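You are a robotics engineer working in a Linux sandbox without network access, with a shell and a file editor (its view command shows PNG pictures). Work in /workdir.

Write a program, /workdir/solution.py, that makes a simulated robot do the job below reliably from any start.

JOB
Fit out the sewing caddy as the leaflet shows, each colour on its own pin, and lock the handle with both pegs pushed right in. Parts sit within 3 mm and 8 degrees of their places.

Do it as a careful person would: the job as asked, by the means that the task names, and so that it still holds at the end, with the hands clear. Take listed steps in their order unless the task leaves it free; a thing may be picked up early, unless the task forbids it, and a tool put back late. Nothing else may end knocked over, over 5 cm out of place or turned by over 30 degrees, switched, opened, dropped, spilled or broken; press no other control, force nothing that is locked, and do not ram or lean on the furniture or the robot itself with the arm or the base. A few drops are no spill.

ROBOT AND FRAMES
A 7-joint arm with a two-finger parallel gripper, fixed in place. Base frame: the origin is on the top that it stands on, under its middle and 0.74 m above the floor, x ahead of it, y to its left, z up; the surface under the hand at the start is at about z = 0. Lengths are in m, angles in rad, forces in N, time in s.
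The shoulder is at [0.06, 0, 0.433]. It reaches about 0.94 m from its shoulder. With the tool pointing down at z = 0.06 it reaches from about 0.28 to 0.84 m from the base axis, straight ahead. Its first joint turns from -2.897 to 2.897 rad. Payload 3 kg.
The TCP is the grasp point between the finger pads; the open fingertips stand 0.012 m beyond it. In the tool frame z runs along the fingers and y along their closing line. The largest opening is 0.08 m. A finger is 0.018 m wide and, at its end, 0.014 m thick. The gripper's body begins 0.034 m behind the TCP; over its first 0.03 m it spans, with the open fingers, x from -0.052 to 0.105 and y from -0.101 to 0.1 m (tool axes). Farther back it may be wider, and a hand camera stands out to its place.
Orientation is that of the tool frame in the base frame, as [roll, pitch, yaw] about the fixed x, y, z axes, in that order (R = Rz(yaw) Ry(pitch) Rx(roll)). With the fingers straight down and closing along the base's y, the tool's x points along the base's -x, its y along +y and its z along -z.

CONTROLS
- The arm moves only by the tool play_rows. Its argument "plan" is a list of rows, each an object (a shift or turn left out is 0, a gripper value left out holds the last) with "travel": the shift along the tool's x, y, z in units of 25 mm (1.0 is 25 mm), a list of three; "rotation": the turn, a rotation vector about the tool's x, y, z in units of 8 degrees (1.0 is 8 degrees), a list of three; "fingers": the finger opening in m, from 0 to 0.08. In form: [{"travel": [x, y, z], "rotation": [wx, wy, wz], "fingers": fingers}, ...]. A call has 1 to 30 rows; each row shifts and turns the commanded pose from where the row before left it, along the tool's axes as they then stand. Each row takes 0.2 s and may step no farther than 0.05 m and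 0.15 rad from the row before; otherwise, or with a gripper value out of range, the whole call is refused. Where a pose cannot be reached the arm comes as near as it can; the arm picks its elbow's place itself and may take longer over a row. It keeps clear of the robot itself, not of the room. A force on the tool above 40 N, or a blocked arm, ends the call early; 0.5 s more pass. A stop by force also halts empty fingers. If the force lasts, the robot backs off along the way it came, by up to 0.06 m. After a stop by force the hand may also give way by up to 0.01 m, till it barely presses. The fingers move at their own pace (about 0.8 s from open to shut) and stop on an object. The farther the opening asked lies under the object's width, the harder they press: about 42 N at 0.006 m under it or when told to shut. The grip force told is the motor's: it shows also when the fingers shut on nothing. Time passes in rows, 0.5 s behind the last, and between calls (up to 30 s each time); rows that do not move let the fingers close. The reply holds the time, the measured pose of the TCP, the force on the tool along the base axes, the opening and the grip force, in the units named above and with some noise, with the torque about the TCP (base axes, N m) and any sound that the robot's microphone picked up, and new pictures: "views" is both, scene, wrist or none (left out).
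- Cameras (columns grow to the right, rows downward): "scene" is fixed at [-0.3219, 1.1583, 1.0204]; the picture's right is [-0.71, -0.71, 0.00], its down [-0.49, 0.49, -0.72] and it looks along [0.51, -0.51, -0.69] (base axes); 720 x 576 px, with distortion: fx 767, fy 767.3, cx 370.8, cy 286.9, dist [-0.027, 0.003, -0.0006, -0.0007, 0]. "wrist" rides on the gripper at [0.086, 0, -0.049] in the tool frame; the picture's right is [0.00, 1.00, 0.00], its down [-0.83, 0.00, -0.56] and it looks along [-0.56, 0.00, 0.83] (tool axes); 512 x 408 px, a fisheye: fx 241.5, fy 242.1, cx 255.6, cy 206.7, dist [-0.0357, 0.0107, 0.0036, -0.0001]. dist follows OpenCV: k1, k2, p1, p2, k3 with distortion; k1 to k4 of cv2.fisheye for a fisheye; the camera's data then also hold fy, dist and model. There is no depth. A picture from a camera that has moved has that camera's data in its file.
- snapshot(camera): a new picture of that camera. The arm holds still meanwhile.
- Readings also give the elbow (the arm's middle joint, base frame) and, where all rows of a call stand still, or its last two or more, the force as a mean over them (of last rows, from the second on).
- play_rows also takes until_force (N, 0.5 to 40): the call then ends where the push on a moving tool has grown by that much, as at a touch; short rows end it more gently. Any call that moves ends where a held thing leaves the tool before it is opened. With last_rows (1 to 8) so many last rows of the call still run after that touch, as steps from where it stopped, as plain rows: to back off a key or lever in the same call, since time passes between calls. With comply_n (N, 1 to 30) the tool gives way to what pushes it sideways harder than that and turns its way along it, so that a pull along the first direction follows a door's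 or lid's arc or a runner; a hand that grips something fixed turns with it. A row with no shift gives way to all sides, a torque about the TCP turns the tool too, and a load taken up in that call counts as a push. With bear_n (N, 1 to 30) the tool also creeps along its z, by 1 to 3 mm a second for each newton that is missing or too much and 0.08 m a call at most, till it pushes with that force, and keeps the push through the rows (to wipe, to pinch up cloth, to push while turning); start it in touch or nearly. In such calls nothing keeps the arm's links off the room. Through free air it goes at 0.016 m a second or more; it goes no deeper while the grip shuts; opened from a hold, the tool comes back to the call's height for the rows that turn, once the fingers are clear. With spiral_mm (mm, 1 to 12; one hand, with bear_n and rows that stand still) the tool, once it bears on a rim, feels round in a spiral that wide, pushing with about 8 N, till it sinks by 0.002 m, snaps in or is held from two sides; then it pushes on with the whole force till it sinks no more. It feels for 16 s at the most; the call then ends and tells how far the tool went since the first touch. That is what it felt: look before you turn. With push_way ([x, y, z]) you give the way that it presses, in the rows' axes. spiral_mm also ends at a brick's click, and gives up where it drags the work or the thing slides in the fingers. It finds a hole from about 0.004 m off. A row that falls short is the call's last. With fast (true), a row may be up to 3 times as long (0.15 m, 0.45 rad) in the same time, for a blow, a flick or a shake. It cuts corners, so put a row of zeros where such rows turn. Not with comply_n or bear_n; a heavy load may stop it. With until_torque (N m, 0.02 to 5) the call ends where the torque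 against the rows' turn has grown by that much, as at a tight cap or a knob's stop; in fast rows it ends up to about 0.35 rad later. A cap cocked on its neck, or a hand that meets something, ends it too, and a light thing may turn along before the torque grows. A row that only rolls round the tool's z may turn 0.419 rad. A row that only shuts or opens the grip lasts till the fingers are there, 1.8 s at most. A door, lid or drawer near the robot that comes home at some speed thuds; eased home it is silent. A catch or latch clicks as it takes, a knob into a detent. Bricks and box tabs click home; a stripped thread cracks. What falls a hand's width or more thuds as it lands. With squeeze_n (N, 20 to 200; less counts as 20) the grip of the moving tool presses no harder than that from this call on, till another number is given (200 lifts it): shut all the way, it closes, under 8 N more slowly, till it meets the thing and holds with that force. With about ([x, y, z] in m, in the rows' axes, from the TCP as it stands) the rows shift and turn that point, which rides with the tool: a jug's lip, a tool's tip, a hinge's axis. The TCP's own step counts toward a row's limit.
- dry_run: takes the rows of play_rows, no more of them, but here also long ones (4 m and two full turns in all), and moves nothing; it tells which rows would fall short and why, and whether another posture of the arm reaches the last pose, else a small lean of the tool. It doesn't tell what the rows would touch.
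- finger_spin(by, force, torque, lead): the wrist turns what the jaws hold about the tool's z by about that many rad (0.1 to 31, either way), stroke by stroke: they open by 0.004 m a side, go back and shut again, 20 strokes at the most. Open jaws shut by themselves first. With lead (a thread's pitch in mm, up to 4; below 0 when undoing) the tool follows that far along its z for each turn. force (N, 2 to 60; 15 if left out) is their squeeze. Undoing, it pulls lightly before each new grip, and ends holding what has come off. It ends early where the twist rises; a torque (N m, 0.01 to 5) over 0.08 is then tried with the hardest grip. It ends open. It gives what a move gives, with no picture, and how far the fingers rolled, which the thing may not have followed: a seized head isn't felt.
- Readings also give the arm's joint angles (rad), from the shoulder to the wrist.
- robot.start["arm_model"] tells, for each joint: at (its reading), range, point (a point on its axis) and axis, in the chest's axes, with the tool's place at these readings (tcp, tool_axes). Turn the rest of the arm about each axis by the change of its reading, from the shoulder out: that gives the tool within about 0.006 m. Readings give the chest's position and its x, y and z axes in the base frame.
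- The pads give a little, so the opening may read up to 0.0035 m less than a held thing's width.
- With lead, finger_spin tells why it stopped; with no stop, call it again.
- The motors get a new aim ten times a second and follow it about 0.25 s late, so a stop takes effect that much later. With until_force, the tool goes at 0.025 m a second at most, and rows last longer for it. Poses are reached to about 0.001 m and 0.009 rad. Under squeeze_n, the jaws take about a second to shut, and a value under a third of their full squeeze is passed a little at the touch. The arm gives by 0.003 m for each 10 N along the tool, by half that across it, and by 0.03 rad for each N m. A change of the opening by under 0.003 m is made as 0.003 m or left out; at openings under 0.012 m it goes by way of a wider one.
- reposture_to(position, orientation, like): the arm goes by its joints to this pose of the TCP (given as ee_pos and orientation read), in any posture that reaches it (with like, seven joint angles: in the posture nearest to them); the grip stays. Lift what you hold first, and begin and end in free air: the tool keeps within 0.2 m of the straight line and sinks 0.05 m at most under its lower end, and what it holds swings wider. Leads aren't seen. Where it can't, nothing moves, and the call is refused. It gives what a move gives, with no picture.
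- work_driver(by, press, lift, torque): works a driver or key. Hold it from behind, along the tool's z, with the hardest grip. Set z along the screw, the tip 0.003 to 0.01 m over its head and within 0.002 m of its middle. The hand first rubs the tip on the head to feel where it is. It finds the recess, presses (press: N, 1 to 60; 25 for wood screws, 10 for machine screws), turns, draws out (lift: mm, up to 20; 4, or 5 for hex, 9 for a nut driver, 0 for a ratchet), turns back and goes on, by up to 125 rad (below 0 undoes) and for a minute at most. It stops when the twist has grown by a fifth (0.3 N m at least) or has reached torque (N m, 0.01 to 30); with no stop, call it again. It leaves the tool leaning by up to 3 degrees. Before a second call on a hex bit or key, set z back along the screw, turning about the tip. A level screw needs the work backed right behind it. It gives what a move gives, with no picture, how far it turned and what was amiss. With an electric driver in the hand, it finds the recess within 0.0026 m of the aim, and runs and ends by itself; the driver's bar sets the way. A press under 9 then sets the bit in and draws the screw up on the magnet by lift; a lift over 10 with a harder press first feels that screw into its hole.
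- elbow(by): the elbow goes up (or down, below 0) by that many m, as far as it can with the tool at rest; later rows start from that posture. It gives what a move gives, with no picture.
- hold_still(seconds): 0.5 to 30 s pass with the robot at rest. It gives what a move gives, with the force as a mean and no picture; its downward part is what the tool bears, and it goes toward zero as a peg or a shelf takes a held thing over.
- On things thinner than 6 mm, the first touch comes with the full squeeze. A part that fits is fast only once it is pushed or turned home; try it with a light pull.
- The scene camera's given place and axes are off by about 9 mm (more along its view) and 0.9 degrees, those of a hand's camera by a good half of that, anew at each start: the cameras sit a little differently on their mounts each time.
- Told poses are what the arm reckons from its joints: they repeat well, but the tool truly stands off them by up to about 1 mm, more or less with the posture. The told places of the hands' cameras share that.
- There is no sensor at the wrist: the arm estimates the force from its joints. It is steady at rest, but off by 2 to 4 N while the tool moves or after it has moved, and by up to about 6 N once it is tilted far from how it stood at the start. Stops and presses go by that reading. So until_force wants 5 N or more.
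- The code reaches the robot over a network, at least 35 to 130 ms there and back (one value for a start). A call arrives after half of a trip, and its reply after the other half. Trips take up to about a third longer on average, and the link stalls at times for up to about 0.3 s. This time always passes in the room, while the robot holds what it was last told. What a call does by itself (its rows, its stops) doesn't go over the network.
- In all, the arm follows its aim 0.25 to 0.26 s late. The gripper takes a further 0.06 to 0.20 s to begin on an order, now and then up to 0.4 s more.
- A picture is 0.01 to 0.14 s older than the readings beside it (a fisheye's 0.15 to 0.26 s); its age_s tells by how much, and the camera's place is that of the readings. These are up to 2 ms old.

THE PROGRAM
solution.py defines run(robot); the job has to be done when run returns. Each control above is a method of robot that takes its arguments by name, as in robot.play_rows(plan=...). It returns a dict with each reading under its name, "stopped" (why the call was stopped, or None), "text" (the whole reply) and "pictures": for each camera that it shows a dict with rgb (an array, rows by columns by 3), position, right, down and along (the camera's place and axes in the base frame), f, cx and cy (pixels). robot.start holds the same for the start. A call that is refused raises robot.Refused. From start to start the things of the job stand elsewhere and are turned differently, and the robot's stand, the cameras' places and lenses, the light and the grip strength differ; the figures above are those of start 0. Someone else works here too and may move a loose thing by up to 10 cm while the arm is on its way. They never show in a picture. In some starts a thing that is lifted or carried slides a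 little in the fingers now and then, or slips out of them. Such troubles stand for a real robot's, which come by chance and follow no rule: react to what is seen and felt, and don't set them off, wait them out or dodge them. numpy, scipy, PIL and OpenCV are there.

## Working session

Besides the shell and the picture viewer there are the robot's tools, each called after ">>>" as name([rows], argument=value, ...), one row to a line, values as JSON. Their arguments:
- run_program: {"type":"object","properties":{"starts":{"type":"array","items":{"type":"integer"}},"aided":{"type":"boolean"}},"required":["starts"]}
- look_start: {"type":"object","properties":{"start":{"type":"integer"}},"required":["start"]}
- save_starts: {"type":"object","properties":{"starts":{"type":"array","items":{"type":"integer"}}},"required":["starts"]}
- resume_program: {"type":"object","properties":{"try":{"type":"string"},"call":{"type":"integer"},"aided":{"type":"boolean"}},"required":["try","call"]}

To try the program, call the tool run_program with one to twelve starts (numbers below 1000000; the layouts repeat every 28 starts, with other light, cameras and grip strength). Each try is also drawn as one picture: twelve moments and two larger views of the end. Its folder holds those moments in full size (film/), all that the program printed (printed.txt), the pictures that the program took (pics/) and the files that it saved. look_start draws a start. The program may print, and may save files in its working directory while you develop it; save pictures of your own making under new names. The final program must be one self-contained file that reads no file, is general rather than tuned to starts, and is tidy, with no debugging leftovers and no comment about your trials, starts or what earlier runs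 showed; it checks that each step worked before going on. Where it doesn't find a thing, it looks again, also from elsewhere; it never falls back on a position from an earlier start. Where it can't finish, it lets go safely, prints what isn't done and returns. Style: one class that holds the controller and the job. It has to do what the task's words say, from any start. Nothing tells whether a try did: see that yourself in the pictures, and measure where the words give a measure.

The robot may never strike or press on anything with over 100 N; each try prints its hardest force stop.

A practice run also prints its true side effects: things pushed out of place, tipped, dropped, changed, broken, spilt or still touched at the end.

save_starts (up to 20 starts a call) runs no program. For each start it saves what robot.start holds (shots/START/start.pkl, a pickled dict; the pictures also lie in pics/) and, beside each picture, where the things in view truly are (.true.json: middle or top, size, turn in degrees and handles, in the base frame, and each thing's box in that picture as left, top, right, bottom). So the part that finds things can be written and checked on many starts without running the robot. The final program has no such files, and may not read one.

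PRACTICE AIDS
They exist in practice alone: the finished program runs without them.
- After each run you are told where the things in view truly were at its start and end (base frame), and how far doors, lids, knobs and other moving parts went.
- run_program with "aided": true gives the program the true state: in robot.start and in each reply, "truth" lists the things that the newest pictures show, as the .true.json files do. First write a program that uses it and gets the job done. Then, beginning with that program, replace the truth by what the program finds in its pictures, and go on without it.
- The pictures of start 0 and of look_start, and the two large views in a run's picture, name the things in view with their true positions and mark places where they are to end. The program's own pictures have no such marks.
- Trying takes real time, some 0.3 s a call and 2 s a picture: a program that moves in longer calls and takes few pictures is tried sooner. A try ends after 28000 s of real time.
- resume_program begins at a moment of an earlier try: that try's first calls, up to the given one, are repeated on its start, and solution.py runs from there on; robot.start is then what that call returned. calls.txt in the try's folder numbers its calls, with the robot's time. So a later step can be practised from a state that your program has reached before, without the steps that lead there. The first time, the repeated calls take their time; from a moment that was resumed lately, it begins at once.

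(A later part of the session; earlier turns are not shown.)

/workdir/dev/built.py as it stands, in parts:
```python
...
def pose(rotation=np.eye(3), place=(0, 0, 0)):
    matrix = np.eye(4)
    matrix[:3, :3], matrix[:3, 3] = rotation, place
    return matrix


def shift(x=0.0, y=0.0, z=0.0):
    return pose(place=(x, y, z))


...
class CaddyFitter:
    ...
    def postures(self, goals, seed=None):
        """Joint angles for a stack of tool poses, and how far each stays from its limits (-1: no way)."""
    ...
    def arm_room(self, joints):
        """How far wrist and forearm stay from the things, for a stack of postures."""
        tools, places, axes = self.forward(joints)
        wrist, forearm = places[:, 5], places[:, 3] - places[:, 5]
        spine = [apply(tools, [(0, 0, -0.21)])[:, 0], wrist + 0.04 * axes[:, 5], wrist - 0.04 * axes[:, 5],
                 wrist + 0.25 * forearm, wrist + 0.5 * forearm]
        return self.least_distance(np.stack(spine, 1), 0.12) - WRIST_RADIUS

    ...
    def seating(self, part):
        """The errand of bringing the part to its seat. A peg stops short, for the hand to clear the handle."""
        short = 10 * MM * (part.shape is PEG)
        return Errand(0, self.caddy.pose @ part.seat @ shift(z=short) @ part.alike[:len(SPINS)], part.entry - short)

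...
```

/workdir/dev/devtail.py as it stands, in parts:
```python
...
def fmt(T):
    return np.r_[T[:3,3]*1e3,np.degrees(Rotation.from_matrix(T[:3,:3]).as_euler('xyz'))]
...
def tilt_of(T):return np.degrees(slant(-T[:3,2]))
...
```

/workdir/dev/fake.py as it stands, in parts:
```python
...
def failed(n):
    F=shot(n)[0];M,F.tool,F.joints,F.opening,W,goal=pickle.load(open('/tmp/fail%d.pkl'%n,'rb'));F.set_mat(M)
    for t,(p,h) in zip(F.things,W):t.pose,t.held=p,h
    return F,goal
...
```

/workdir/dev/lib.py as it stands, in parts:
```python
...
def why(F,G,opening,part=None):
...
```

View /workdir/pics/a.png

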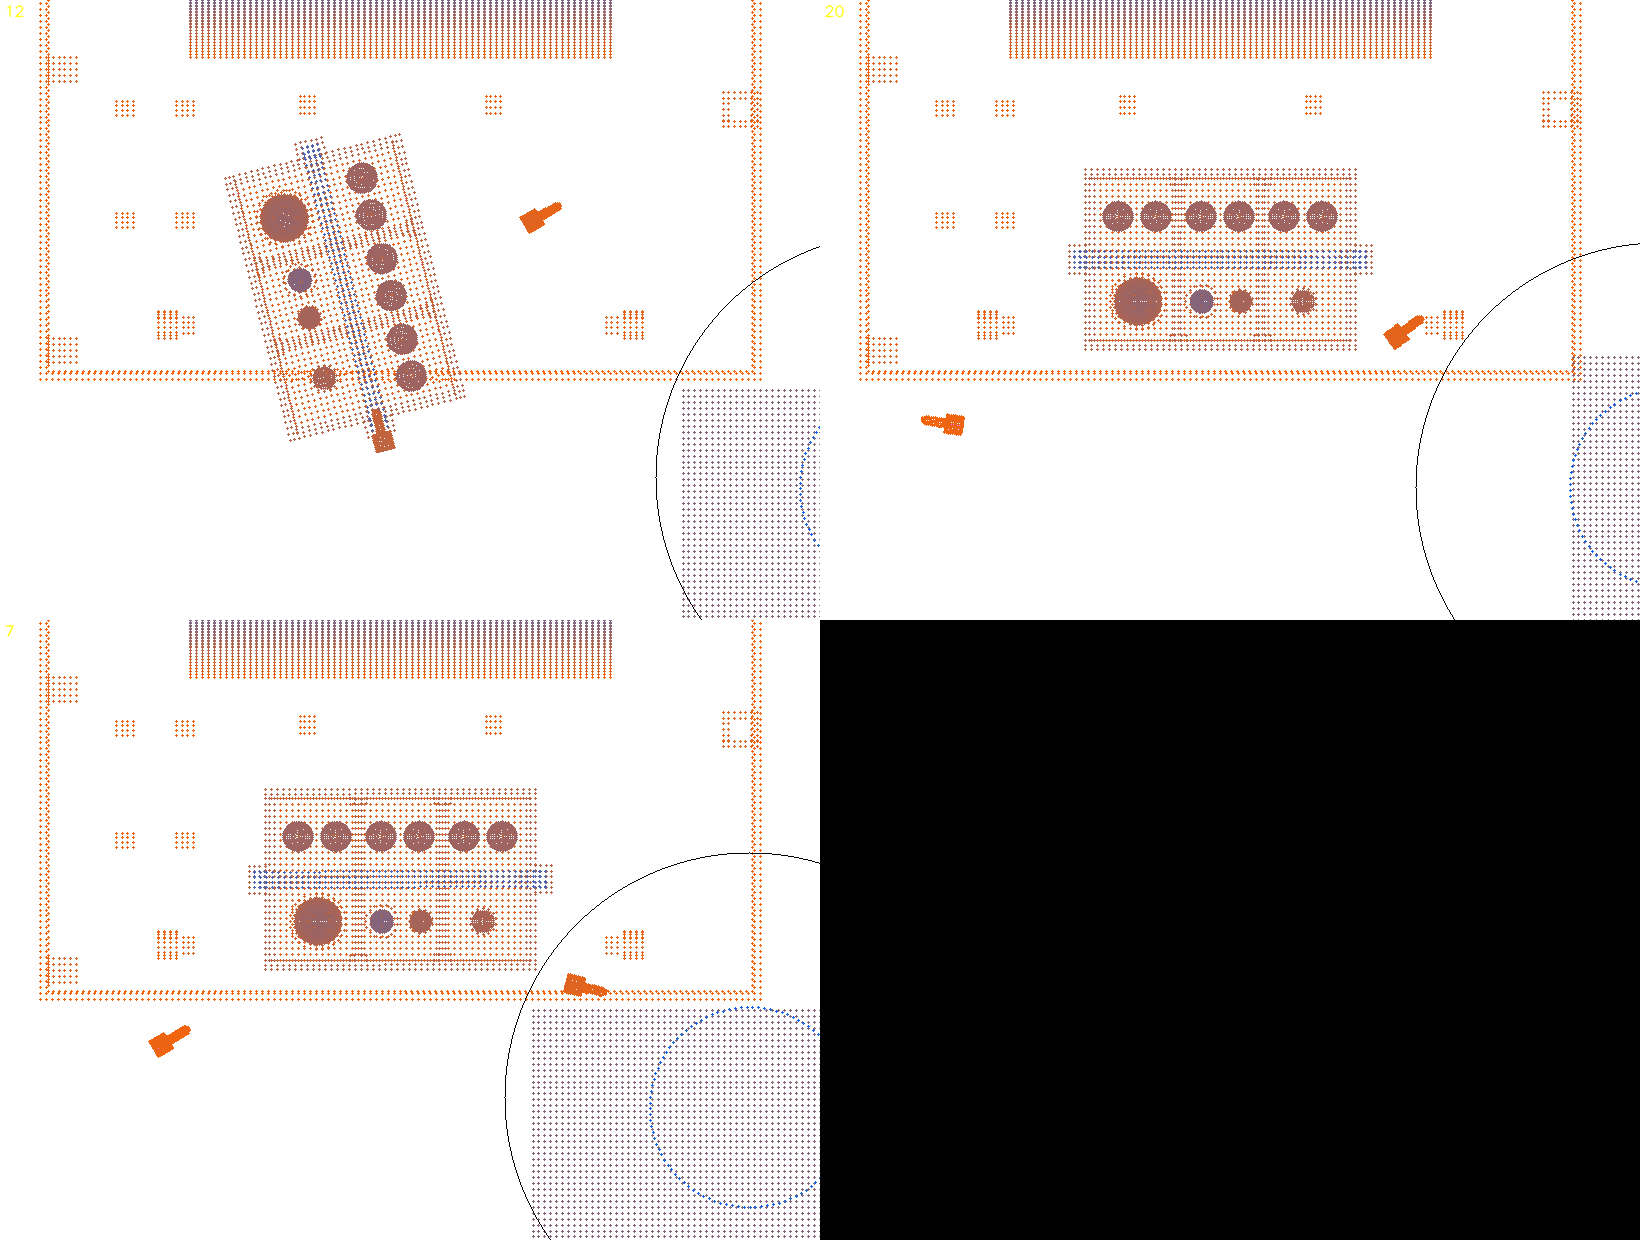

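```bash
cd /workdir/dev; export OMP_NUM_THREADS=1; cat > t70.py <<'E'
from fake import *
import warnings;warnings.simplefilter('ignore')
F,goal=failed(12)
for p in F.parts[-2:]:p.held=True
p=F.parts[-1];e=F.seating(p);print(fmt(e.places[0]))
for h in p.holds[66:99]:
    lean=np.degrees(np.arctan2(-h.pose[0,2],-h.pose[2,2]))
    if round(lean) not in (70,90,60,-90):continue
    for pl in e.places:
        G=pl@h.pose
        if tilt_of(G)<55 and pl[2,0]**2>.5:print(round(lean),round(tilt_of(G)),why(F,G,.023,p)[:90],'|',why(F,pl@shift(z=.026)@h.pose,.023,p)[:80],'arm %.0f'%(1e3*F.arm_room(F.postures(G[None])[0])[0]))
E
python t70.py
```

```text
[ 382.93  588.14   45.   -166.    -90.      0.  ]
-90 30 m0.14 q4 0.61 palm/leaflet 3@[108 -13 -48]; palm/handle 1@[-41  17 -43] | m-1.00 q4 0.47 palm/leaflet -1@[108 -13 -80]; palm/handle 7@[-52  17 -43] arm 55
-90 15 m0.56 q4 1.18 palm/leaflet 3@[108  13 -48]; palm/handle -1@[-41   8 -43] | m0.48 q4 1.03 palm/leaflet -1@[108  13 -80]; palm/handle 6@[-52   8 -52] arm 50
-90 0 m0.67 q4 1.44 palm/leaflet -1@[108  13 -48]; palm/handle -1@[-41   0 -80] | m0.61 q4 1.33 palm/leaflet -1@[ 87  -4 -48]; palm/handle 6@[-52   0 -80] arm 48
-90 15 m0.70 q4 1.59 palm/leaflet -1@[108  13 -59]; palm/handle -1@[-41 -17 -80] | m0.66 q4 1.49 palm/leaflet -1@[ 87 -13 -48]; palm/handle 6@[-52 -17 -80] arm 50
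-90 30 m0.60 q4 1.69 palm/leaflet -1@[108 -13 -48]; palm/handle 1@[-41 -17 -43] | m0.58 q4 1.59 palm/leaflet -1@[ 90 -10 -72]; palm/handle 7@[-52 -17 -43] arm 58
60 30 m0.12 q4 0.59 palm/leaflet -1@[ -67  -17 -112]; palm/handle -3@[ 76  -4 -48] | m-1.00 q4 0.47 palm/leaflet -1@[ -37  -55 -112]; palm/handle -3@[108  -4 -48] arm 8
60 33 m0.46 q4 1.02 palm/leaflet -1@[ -40  -73 -122]; palm/handle 1@[ 76  13 -48] | m0.29 q4 0.76 palm/leaflet -1@[ -32  -30 -118]; palm/handle 5@[ 97  13 -48] arm -5
60 41 m0.51 q4 1.17 palm/leaflet -1@[-20 -90 -66] | m0.42 q4 0.99 palm/leaflet -1@[ -29   -2 -140] arm -24
60 41 m-1.00 q4 0.47 palm/rests 7@[-20 101 -45]; palm/leaflet 2@[ -73  -37 -112] | m-1.00 q4 0.47 palm/leaflet -1@[ -54  -31 -112] arm -11
60 33 m-1.00 q4 0.47 palm/leaflet -1@[ -71  -26 -112]; palm/handle 1@[ 76 -13 -48] | m-1.00 q4 0.47 palm/leaflet -1@[ -48  -52 -112]; palm/handle 5@[ 97 -13 -48] arm 23
70 20 m0.50 q4 1.06 palm/handle -5@[ 70   0 -72] | m0.36 q4 0.83 palm/leaflet -1@[ -67  -17 -112]; palm/handle -3@[ 87  -4 -48] arm 45
70 25 m0.59 q4 1.28 palm/leaflet -1@[ -71  -48 -122]; palm/handle 3@[ 87  13 -59] | m0.52 q4 1.13 palm/leaflet -1@[ -20 -101  -55]; palm/handle 0@[ 87  13 -48] arm 30
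70 36 m0.62 q4 1.38 palm/leaflet 1@[ -45  -63 -112] | m0.56 q4 1.25 palm/leaflet -1@[-52   0 -62] arm 10
70 36 m-1.00 q4 0.47  | m-1.00 q4 0.47 palm/leaflet 2@[ -73  -37 -112] arm 10
70 25 m-1.00 q4 0.47 palm/handle 3@[ 87 -13 -59] | m-1.00 q4 0.47 palm/leaflet -1@[ -73  -37 -122]; palm/handle 0@[ 87 -13 -48] arm 52
90 0 m0.67 q4 1.44 palm/handle -4@[ 40   0 -96] | m0.61 q4 1.33 palm/handle -4@[ 70   0 -96] arm 48
90 15 m0.70 q4 1.59 palm/handle 2@[ 40  10 -72] | m0.66 q4 1.49 palm/handle 2@[ 60  10 -72] arm 50
90 30 m0.60 q4 1.69 palm/red reel 3@[ 76 -13 -48]; palm/orange reel 3@[108 -13 -48] | m0.58 q4 1.59 palm/leaflet -1@[-20 -94 -34]; palm/red reel 3@[ 97 -13 -48] arm 58
90 30 m0.14 q4 0.61 palm/pincushion -2@[ 76  13 -48] | m-1.00 q4 0.47 palm/pincushion -2@[108  13 -48] arm 55
90 15 m0.56 q4 1.18 palm/pincushion 7@[ 87  13 -48]; palm/handle 2@[ 40 -10 -72] | m0.48 q4 1.03 palm/pincushion 7@[108  13 -48]; palm/handle 2@[ 60 -10 -72] arm 50
```

```bash
cd /workdir/dev; ls; wc -l src/*; cat mk.sh; cat src/00_head.py src/10_geometry.py src/15_consts.py
```

```text
ba.py
built.py
caddy_fit.pkl
cal0.pkl
cal1.pkl
cal2.pkl
cam.py
cols.pkl
devtail.py
devtail_old.py
e1.py
e2.py
e3.py
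e4.py
e5.py
ed.py
ex2.py
exbase.py
fake.py
fp.py
kin.py
lib.py
m_caddy.py
m_div.py
m_look.py
m_mat.py
m_plate.py
m_small.py
mat_fit.pkl
metro.py
mk.sh
mont.py
orth.py
ov.py
src
src_old1
t1.py
t10.py
t11.py
t12.py
t13.py
t14.py
t15.py
t16.py
t17.py
t2.py
t20.py
t21.py
t22.py
t23.py
t24.py
t25.py
t26.py
t27.py
t28.py
t29.py
t3.py
t30.py
t31.py
t32.py
t33.py
t34.py
t35.py
t36.py
t37.py
t4.py
t40.py
t41.py
t42.py
t43.py
t44.py
t45.py
t46.py
t47.py
t48.py
t49.py
t5.py
t50.py
t51.py
t52.py
t53.py
t54.py
t55.py
t56.py
t57.py
t58.py
t59.py
t6.py
t60.py
t61.py
t62.py
t63.py
t64.py
t65.py
t66.py
t67.py
t68.py
t69.py
t7.py
t70.py
t8.py
t9.py
tones.pkl
worlds
worlds.py
x_all.py
x_cap.py
x_close.py
x_div.py
x_man.py
x_res.py
x_sur.py
x_survey.py
   27 src/00_head.py
  251 src/10_geometry.py
   43 src/12_colour.py
   53 src/15_consts.py
  142 src/20_models.py
  214 src/30_arm.py
  106 src/40_fit.py
  256 src/42_find.py
   90 src/45_look.py
  103 src/50_plan.py
  128 src/60_hand.py
  111 src/70_job.py
 1524 total
#!/bin/bash
cd /workdir/dev; if [ -n "$1" ]; then cat src/*.py devtail.py "$@" > ../solution.py; else cat src/*.py > ../solution.py; fi
python -m py_compile ../solution.py && wc -l ../solution.py
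"""Fits out the sewing caddy.

Every thing is modelled as boxes and turned pieces. The models are found in the pictures by
colour and outline, fitted to the edges there, and used to pick grasps that clear the rest.
"""
from collections import namedtuple
from contextlib import suppress
from itertools import product
from types import SimpleNamespace

import cv2
import numpy as np
from numpy.linalg import norm
from scipy.spatial.transform import Rotation

MM = 0.001
DEG = np.pi / 180
UP = np.array([0.0, 0.0, 1.0])

Shape = namedtuple("Shape", "boxes cones lathes drums colours middle radius")
Hold = namedtuple("Hold", "cost pose width")
Exit = namedtuple("Exit", "level aside pose joints")
Way = namedtuple("Way", "cost where first joints opening")
Errand = namedtuple("Errand", "cost places entry extra", defaults=[0, 0])
Plan = namedtuple("Plan", "cost hold pick errand")


def require(condition, otherwise):
    if not condition:
        raise RuntimeError(otherwise)


# ---------------------------------------------------------------- poses

def pose(rotation=np.eye(3), place=(0, 0, 0)):
    matrix = np.eye(4)
    matrix[:3, :3], matrix[:3, 3] = rotation, place
    return matrix


def shift(x=0.0, y=0.0, z=0.0):
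    return pose(place=(x, y, z))


def turn(axis, angle):
    return pose(Rotation.from_euler(axis, angle).as_matrix())


def twist(vector):
    """The pose of a shift (first three numbers) and a rotation vector."""
    return pose(Rotation.from_rotvec(vector[3:]).as_matrix(), vector[:3])


def untwist(matrix):
    return np.r_[matrix[:3, 3], Rotation.from_matrix(matrix[:3, :3]).as_rotvec()]


def inverse(matrix):
    return np.linalg.inv(matrix)


def apply(matrix, points):
    """Points moved by one pose, or by each of a stack of poses."""
    place = matrix[:3, 3] if matrix.ndim == 2 else matrix[..., None, :3, 3]
    return np.asarray(points) @ np.swapaxes(matrix[..., :3, :3], -1, -2) + place


def unit(vector):
    return vector / (norm(vector, axis=-1, keepdims=True) + 1e-12)


def along(axis, place):
    """A pose at the place with its z along the axis and its y level."""
    z = unit(np.asarray(axis, float))
    y = unit(np.cross(UP, z)) if abs(z[2]) < 0.99999 else np.array([0.0, 1.0, 0.0])
    return pose(np.c_[np.cross(y, z), y, z], place)


def gap(one, other):
    """The distance and the angle between two poses."""
    step = untwist(inverse(one) @ other)
    return norm(step[:3]), norm(step[3:])


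def blend(one, other, share):
    return one @ twist(untwist(inverse(one) @ other) * share)


def slant(axis, other=(0, 0, 1)):
    return np.arccos(np.clip(np.dot(axis, other), -1, 1))


def tilt_cost(tools):
    tilt = slant(-tools[..., :3, 2])
    return np.where(tilt < 75 * DEG, (tilt / (30 * DEG)) ** 2, np.inf)


def levers(frame, points, slopes):
    """How values with these slopes at the points change as the points shift and turn with the frame."""
    slopes = slopes @ frame[:3, :3]
    return np.c_[slopes, np.cross(apply(inverse(frame), points), slopes)]


# ---------------------------------------------------------------- shapes

def box(x0, x1, y0, y1, z0, z1, colour):
    return "box", np.array([sorted((x0, x1)), sorted((y0, y1)), sorted((z0, z1))]).T * MM, colour


def lathe(profile, x=0.0, y=0.0):
    """A turned piece: rows of radius, height and the colour up to that point."""
    return "lathe", np.array([(x, y) + row[:2] for row in profile]) * MM, [row[2] for row in profile[1:]]


def solid(*pieces):
    """Gathers boxes and turned pieces (given in mm) into one shape."""
    boxes = [piece for piece in pieces if piece[0] == "box"]
    lathes = [piece for piece in pieces if piece[0] == "lathe"]
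    cones = [np.c_[rows[:-1], rows[1:, 2:]] for _, rows, _ in lathes]
    hulls = [corners for _, corners, _ in boxes]
    drums = [(*rows[0, :2], rows[:, 2].max(), rows[:, 3].min(), rows[:, 3].max()) for _, rows, _ in lathes]
    ends = np.array(hulls + [[(x - r, y - r, z0), (x + r, y + r, z1)] for x, y, r, z0, z1 in drums])
    low, high = ends[:, 0].min(0), ends[:, 1].max(0)
    return Shape(np.array(hulls).reshape(-1, 2, 3), np.vstack(cones + [np.zeros((0, 6))]),
                 [piece[1:] for piece in lathes], np.array(drums).reshape(-1, 5),
                 [piece[2] for piece in boxes] + [colour for piece in lathes for colour in piece[2]],
                 (low + high) / 2, norm(high - low) / 2)


def cast(shape, where, eye, rays):
    """How far each ray from the eye goes till it meets the shape, and which face that is."""
    eye, rays = apply(inverse(where), eye), rays @ where[:3, :3]
    depth, face = np.full(len(rays), np.inf), np.full(len(rays), -1)
    aim = shape.middle - eye
    near = np.flatnonzero(norm(aim - rays * np.maximum(rays @ aim, 0)[:, None], axis=1) < shape.radius)
    if not len(near):
        return depth, face
    rays = np.where(np.abs(rays[near]) < 1e-4, 1e-4, rays[near])
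    ends = (shape.boxes - eye)[None] / rays[:, None, None]
    enter, leave = ends.min(2).max(2), ends.max(2).min(2)
    hits = [np.where((enter < leave) & (enter > 0), enter, np.inf)]
    x, y, r0, z0, r1, z1 = shape.cones.T
    t0, dt = (z0 - eye[2]) / rays[:, 2:], (z1 - z0) / rays[:, 2:]
    ax, ay = eye[0] - x + t0 * rays[:, :1], eye[1] - y + t0 * rays[:, 1:2]
    bx, by = dt * rays[:, :1], dt * rays[:, 1:2]
    a, b = bx * bx + by * by - (r1 - r0) ** 2, ax * bx + ay * by - r0 * (r1 - r0)
    with np.errstate(invalid="ignore", divide="ignore"):
        root = np.sqrt(b * b - a * (ax * ax + ay * ay - r0 * r0))
        share = np.array([(-b - root) / a, (-b + root) / a])
        t = t0 + share * dt
        hits.append(np.where((share >= 0) & (share <= 1) & (t > 0), t, np.inf).min(0))
    hits = np.hstack(hits)
    depth[near] = hits.min(1)
    face[near] = np.where(np.isfinite(depth[near]), hits.argmin(1), -1)
    return depth, face


def mirrored(shape, where, points, faces, rays):
    """The rays as the faces of a turned shape throw them back at these points."""
    _, _, r0, z0, r1, z1 = shape.cones[faces].T
    radial = unit(apply(inverse(where), points)[:, :2])
    normals = unit(np.c_[radial * (z1 - z0)[:, None], r0 - r1]) @ where[:3, :3].T
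    return rays - 2 * normals * (rays * normals).sum(1, keepdims=True)


def distance(shape, where, points, within=0.05):
    """Signed distance of the points from the shape, up to a limit; turned pieces count as full drums."""
    flat, middle = points.reshape(-1, 3), apply(where, shape.middle)
    least = np.full(len(flat), within)
    near = np.flatnonzero(np.einsum("ni,ni->n", flat - middle, flat - middle) < (shape.radius + within) ** 2)
    x, y, z = apply(inverse(where), flat[near]).T
    offsets = [[np.abs(v - (low + high) / 2) - (high - low) / 2 for v, (low, high) in zip((x, y, z), corners.T)]
               for corners in shape.boxes]
    offsets += [[np.hypot(x - x0, y - y0) - r, np.abs(z - (z0 + z1) / 2) - (z1 - z0) / 2]
                for x0, y0, r, z0, z1 in shape.drums]
    least[near] = np.min([norm(np.maximum(d, 0), axis=0) + np.minimum(np.max(d, 0), 0) for d in offsets], 0)
    return np.minimum(least, within).reshape(points.shape[:-1])


def spread(length, spacing):
    count = max(1, int(round(length / spacing)))
    return (np.arange(count)[:, None] + 0.5) / count


def skin(shape, spacing):
    """Points all over the shape's faces, edges included."""
    patches = []
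    for corners in shape.boxes:
        ticks = [np.linspace(low, high, int(np.ceil((high - low) / spacing)) + 1) for low, high in corners.T]
        grid = np.stack(np.meshgrid(*ticks), -1).reshape(-1, 3)
        patches.append(grid[((grid == corners[0]) | (grid == corners[1])).any(1)])
    for x, y, r0, z0, r1, z1 in shape.cones:
        rings = np.linspace((r0, z0), (r1, z1), int(np.ceil(np.hypot(r1 - r0, z1 - z0) / spacing)) + 1)
        rings = [(r, z, 2 * np.pi * spread(2 * np.pi * r, spacing)) for r, z in rings]
        patches.append(np.vstack([np.c_[x + r * np.cos(a), y + r * np.sin(a), z + 0 * a] for r, z, a in rings]))
    return np.vstack(patches)


def outline(shape, where, eye, spacing):
    """Points and directions of the shape's creases and contours as seen from the eye (shape's frame)."""
    eye = apply(inverse(where), eye)
    points, tangents = [np.zeros((0, 3))], [np.zeros((0, 3))]

    def line(start, end):
        shares = spread(norm(end - start), spacing)
        points.append(start + shares * (end - start))
        tangents.append(np.tile(unit(end - start), (len(shares), 1)))

    for corners in shape.boxes:
        for axis in range(3):
            u, v = (axis + 1) % 3, (axis + 2) % 3
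            for i, j in ((0, 0), (0, 1), (1, 0), (1, 1)):
                faces_eye = (eye[u] > corners[i, u]) == i or (eye[v] > corners[j, v]) == j
                if faces_eye and corners[1, axis] - corners[0, axis] > spacing / 2:
                    ends = corners.copy()
                    ends[:, u], ends[:, v] = corners[i, u], corners[j, v]
                    line(*ends)
    for rows, colours in shape.lathes:
        centre, r, z = np.r_[rows[0, :2], 0], rows[:, 2], rows[:, 3]
        away, bearing = np.hypot(*(eye - centre)[:2]) + 1e-9, np.arctan2(*(eye - centre)[1::-1])
        steps = unit(np.c_[np.diff(r), np.diff(z)])
        for k, (dr, dz) in enumerate(steps):
            cosine = (r[k] + dr / dz * (eye[2] - z[k])) / away if dz > 0.01 else 2
            if abs(cosine) < 1 and np.hypot(r[k + 1] - r[k], z[k + 1] - z[k]) > spacing / 3:
                for angle in bearing + np.arccos(cosine) * np.array([1, -1]):
                    radial = np.array([np.cos(angle), np.sin(angle), 0])
                    line(centre + r[k] * radial + z[k] * UP, centre + r[k + 1] * radial + z[k + 1] * UP)
        for k in np.flatnonzero(r > 0):
            angles = 2 * np.pi * spread(2 * np.pi * r[k], spacing)[:, 0]
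            before, after = max(k - 1, 0), min(k, len(steps) - 1)
            facing = [dz * (away * np.cos(angles - bearing) - r[k]) > dr * (eye[2] - z[k])
                      for dr, dz in steps[[before, after]]]
            crease = before == after or steps[before] @ steps[after] < 0.75 or colours[before] != colours[after]
            angles = angles[facing[0] | facing[1] if crease else facing[0] != facing[1]]
            points.append(centre + np.c_[r[k] * np.cos(angles), r[k] * np.sin(angles), z[k] + 0 * angles])
            tangents.append(np.c_[-np.sin(angles), np.cos(angles), 0 * angles])
    return np.vstack(points), np.vstack(tangents)


# ---------------------------------------------------------------- lenses

def told_camera(picture):
    axes = Rotation.from_matrix(np.transpose([picture["right"], picture["down"], picture["along"]]))
    return pose(axes.as_matrix(), picture["position"])


def project(lens, camera, points):
    """Pixels of points for a camera at the given pose."""
    x, y, z = np.moveaxis((points - camera[:3, 3]) @ camera[:3, :3], -1, 0)
    k, radius = lens["dist"], np.hypot(x, y) + 1e-12
    if lens["model"] == "fisheye":
        angle = np.arctan2(radius, z)
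        scale = angle * np.polyval([*k[3::-1], 1], angle * angle) / radius
    else:
        z = np.maximum(z, 0.3 * radius + 1e-6)
        scale = np.polyval([k[4], k[1], k[0], 1], (radius / z) ** 2) / z
    return np.stack([lens["cx"] + lens["f"] * scale * x, lens["cy"] + lens["fy"] * scale * y], -1)


def sight(lens, camera, pixels):
    """Unit rays through pixels for a camera at the given pose."""
    x, y = (pixels[..., 0] - lens["cx"]) / lens["f"], (pixels[..., 1] - lens["cy"]) / lens["fy"]
    k, fisheye = lens["dist"], lens["model"] == "fisheye"
    bent = true = np.hypot(x, y) + 1e-12
    for _ in range(6):
        true = bent / np.polyval([*k[3::-1], 1] if fisheye else [k[4], k[1], k[0], 1], true * true)
    angle = true if fisheye else np.arctan(true)
    return np.stack([np.sin(angle) * x / bent, np.sin(angle) * y / bent, np.cos(angle)], -1) @ camera[:3, :3].T


def sample(image, pixels):
    """The image's values at any array of pixels."""
    flat = pixels.reshape(-1, 2).astype(np.float32)
    padded = np.resize(flat, (len(flat) // 1024 + 1, 1024, 2)) if len(flat) else np.zeros((1, 1, 2), np.float32)
    values = cv2.remap(image, padded, None, cv2.INTER_LINEAR, borderMode=cv2.BORDER_REPLICATE)
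    return values.reshape(-1, *image.shape[2:])[:len(flat)].reshape(pixels.shape[:-1] + image.shape[2:])


# ---------------------------------------------------------------- settings

def slack(across, up, tilt, spin):
    """How far a fit may move a thing (mm and degrees), along and about the axes that it is told in."""
    return np.array([across * MM, across * MM, up * MM, tilt * DEG, tilt * DEG, spin * DEG])


SIDES = (1, -1)
SPINS = np.array([turn("z", angle) for angle in np.arange(0, 360, 15) * DEG])
FINE_SPINS = np.array([turn("z", angle * DEG) for angle in (0, 5, -5)])
HALF_TURNS = SPINS[::12]
FLIP = turn("x", np.pi)

ROW = np.repeat([25 * MM, 8 * DEG], 3)
GIVE = 0.3 * MM
STRETCHED_ELBOW = 0.47
WRIST_RADIUS = 0.062
HUB = np.array([0.4, 0, 0])
HIGH_POSTURE = np.array([np.nan, -0.4, 0, 2.6, 0, 0.95, np.nan])
DETOURS = list(product(np.arange(0.09, 0.37, 0.03), np.array([(0, 0), (0.05, 0), (0, 0.05), (0, 0.12), (0.15, 0)])))
ROOM = 22 * MM

GAMMA = 1.6
GAZE = shift(0.086, 0, -0.048) @ turn("y", -20 * DEG)
DISC = 1.15 * np.array([(x, y, 0) for x, y in product(np.linspace(-1, 1, 21), repeat=2) if np.hypot(x, y) < 1.01])
SQUARE = np.array(list(product(range(-3, 4), range(-3, 4), [0]))) * MM
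CUBE = np.array(list(product(range(-3, 4), range(-3, 4), (-1.5, 0, 1.5)))) * MM
CELL = 6 * MM
GROUND = np.arange(-0.4, 1.2, CELL), np.arange(-1.1, 1.1, CELL)
ATTITUDES = [UP, -UP, *SPINS[:, :3, 0], *(SPINS[::3] @ turn("y", 35 * DEG))[:, :3, 2]]
SEEN, SURE = 0.22, 0.42
FIXED = slack(1e-3, 1e-3, 1e-3, 1e-3)
LOOSE = slack(3, 1.5, 10, 10)
RESTING = slack(1, 0.3, 0.3, 1)
STEADY = slack(1.5, 0.3, 0.15, 0.5)
IN_HAND = np.array([1 * MM, 0.4 * MM, 1 * MM, 0.3 * DEG, 1.5 * DEG, 0.3 * DEG])

# What is looked at on the mat (mm), from how far (mm), from which side and how far off the vertical (degrees).
TOUR = [((-280, -130), 270, 0, 25), ((-260, -150), 250, -90, 20), ((-30, -140), 240, 180, 20),
        ((0, -140), 250, -90, 20), ((0, -140), 240, 70, 12), ((30, -140), 240, 0, 20), ((200, -270), 250, 135, 10),
        ((290, -100), 260, 180, 25), ((290, -90), 260, -90, 20), ((340, -110), 230, 60, 15)]
TOUR_OPENINGS = [0.08, 0.08, 0.05, 0.03, 0.015, 0.065, 0.08, 0.08, 0.08, 0.08]

ATTEMPTS = 9
PLAY = 7 * MM
HOVER = 65 * MM
LEANS = np.union1d(np.arange(-140, 141, 10), [-135, -45, 45, 135]) * DEG
ROCKS = np.array([shift(z=4 * MM) @ turn("x", angle * DEG) @ shift(z=-4 * MM) for angle in (0, 6.5, -6.5)])
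SPOTS = np.array([shift(x * MM, y * MM, 9 * MM) for x in range(-320, 321, 20) for y in range(-225, 40, 20)])
SWIRL = np.array([(np.cos(0.8 * k), np.sin(0.8 * k)) for k in range(24)]) * np.linspace(0.3, 1.8, 24)[:, None] * MM
PROBES = np.array([(0, 0), (0, 0), (1.3, 0), (-1.3, 0), (0, 1.2), (0, -1.2), (2.6, 0), (-2.6, 0)]) * MM
```

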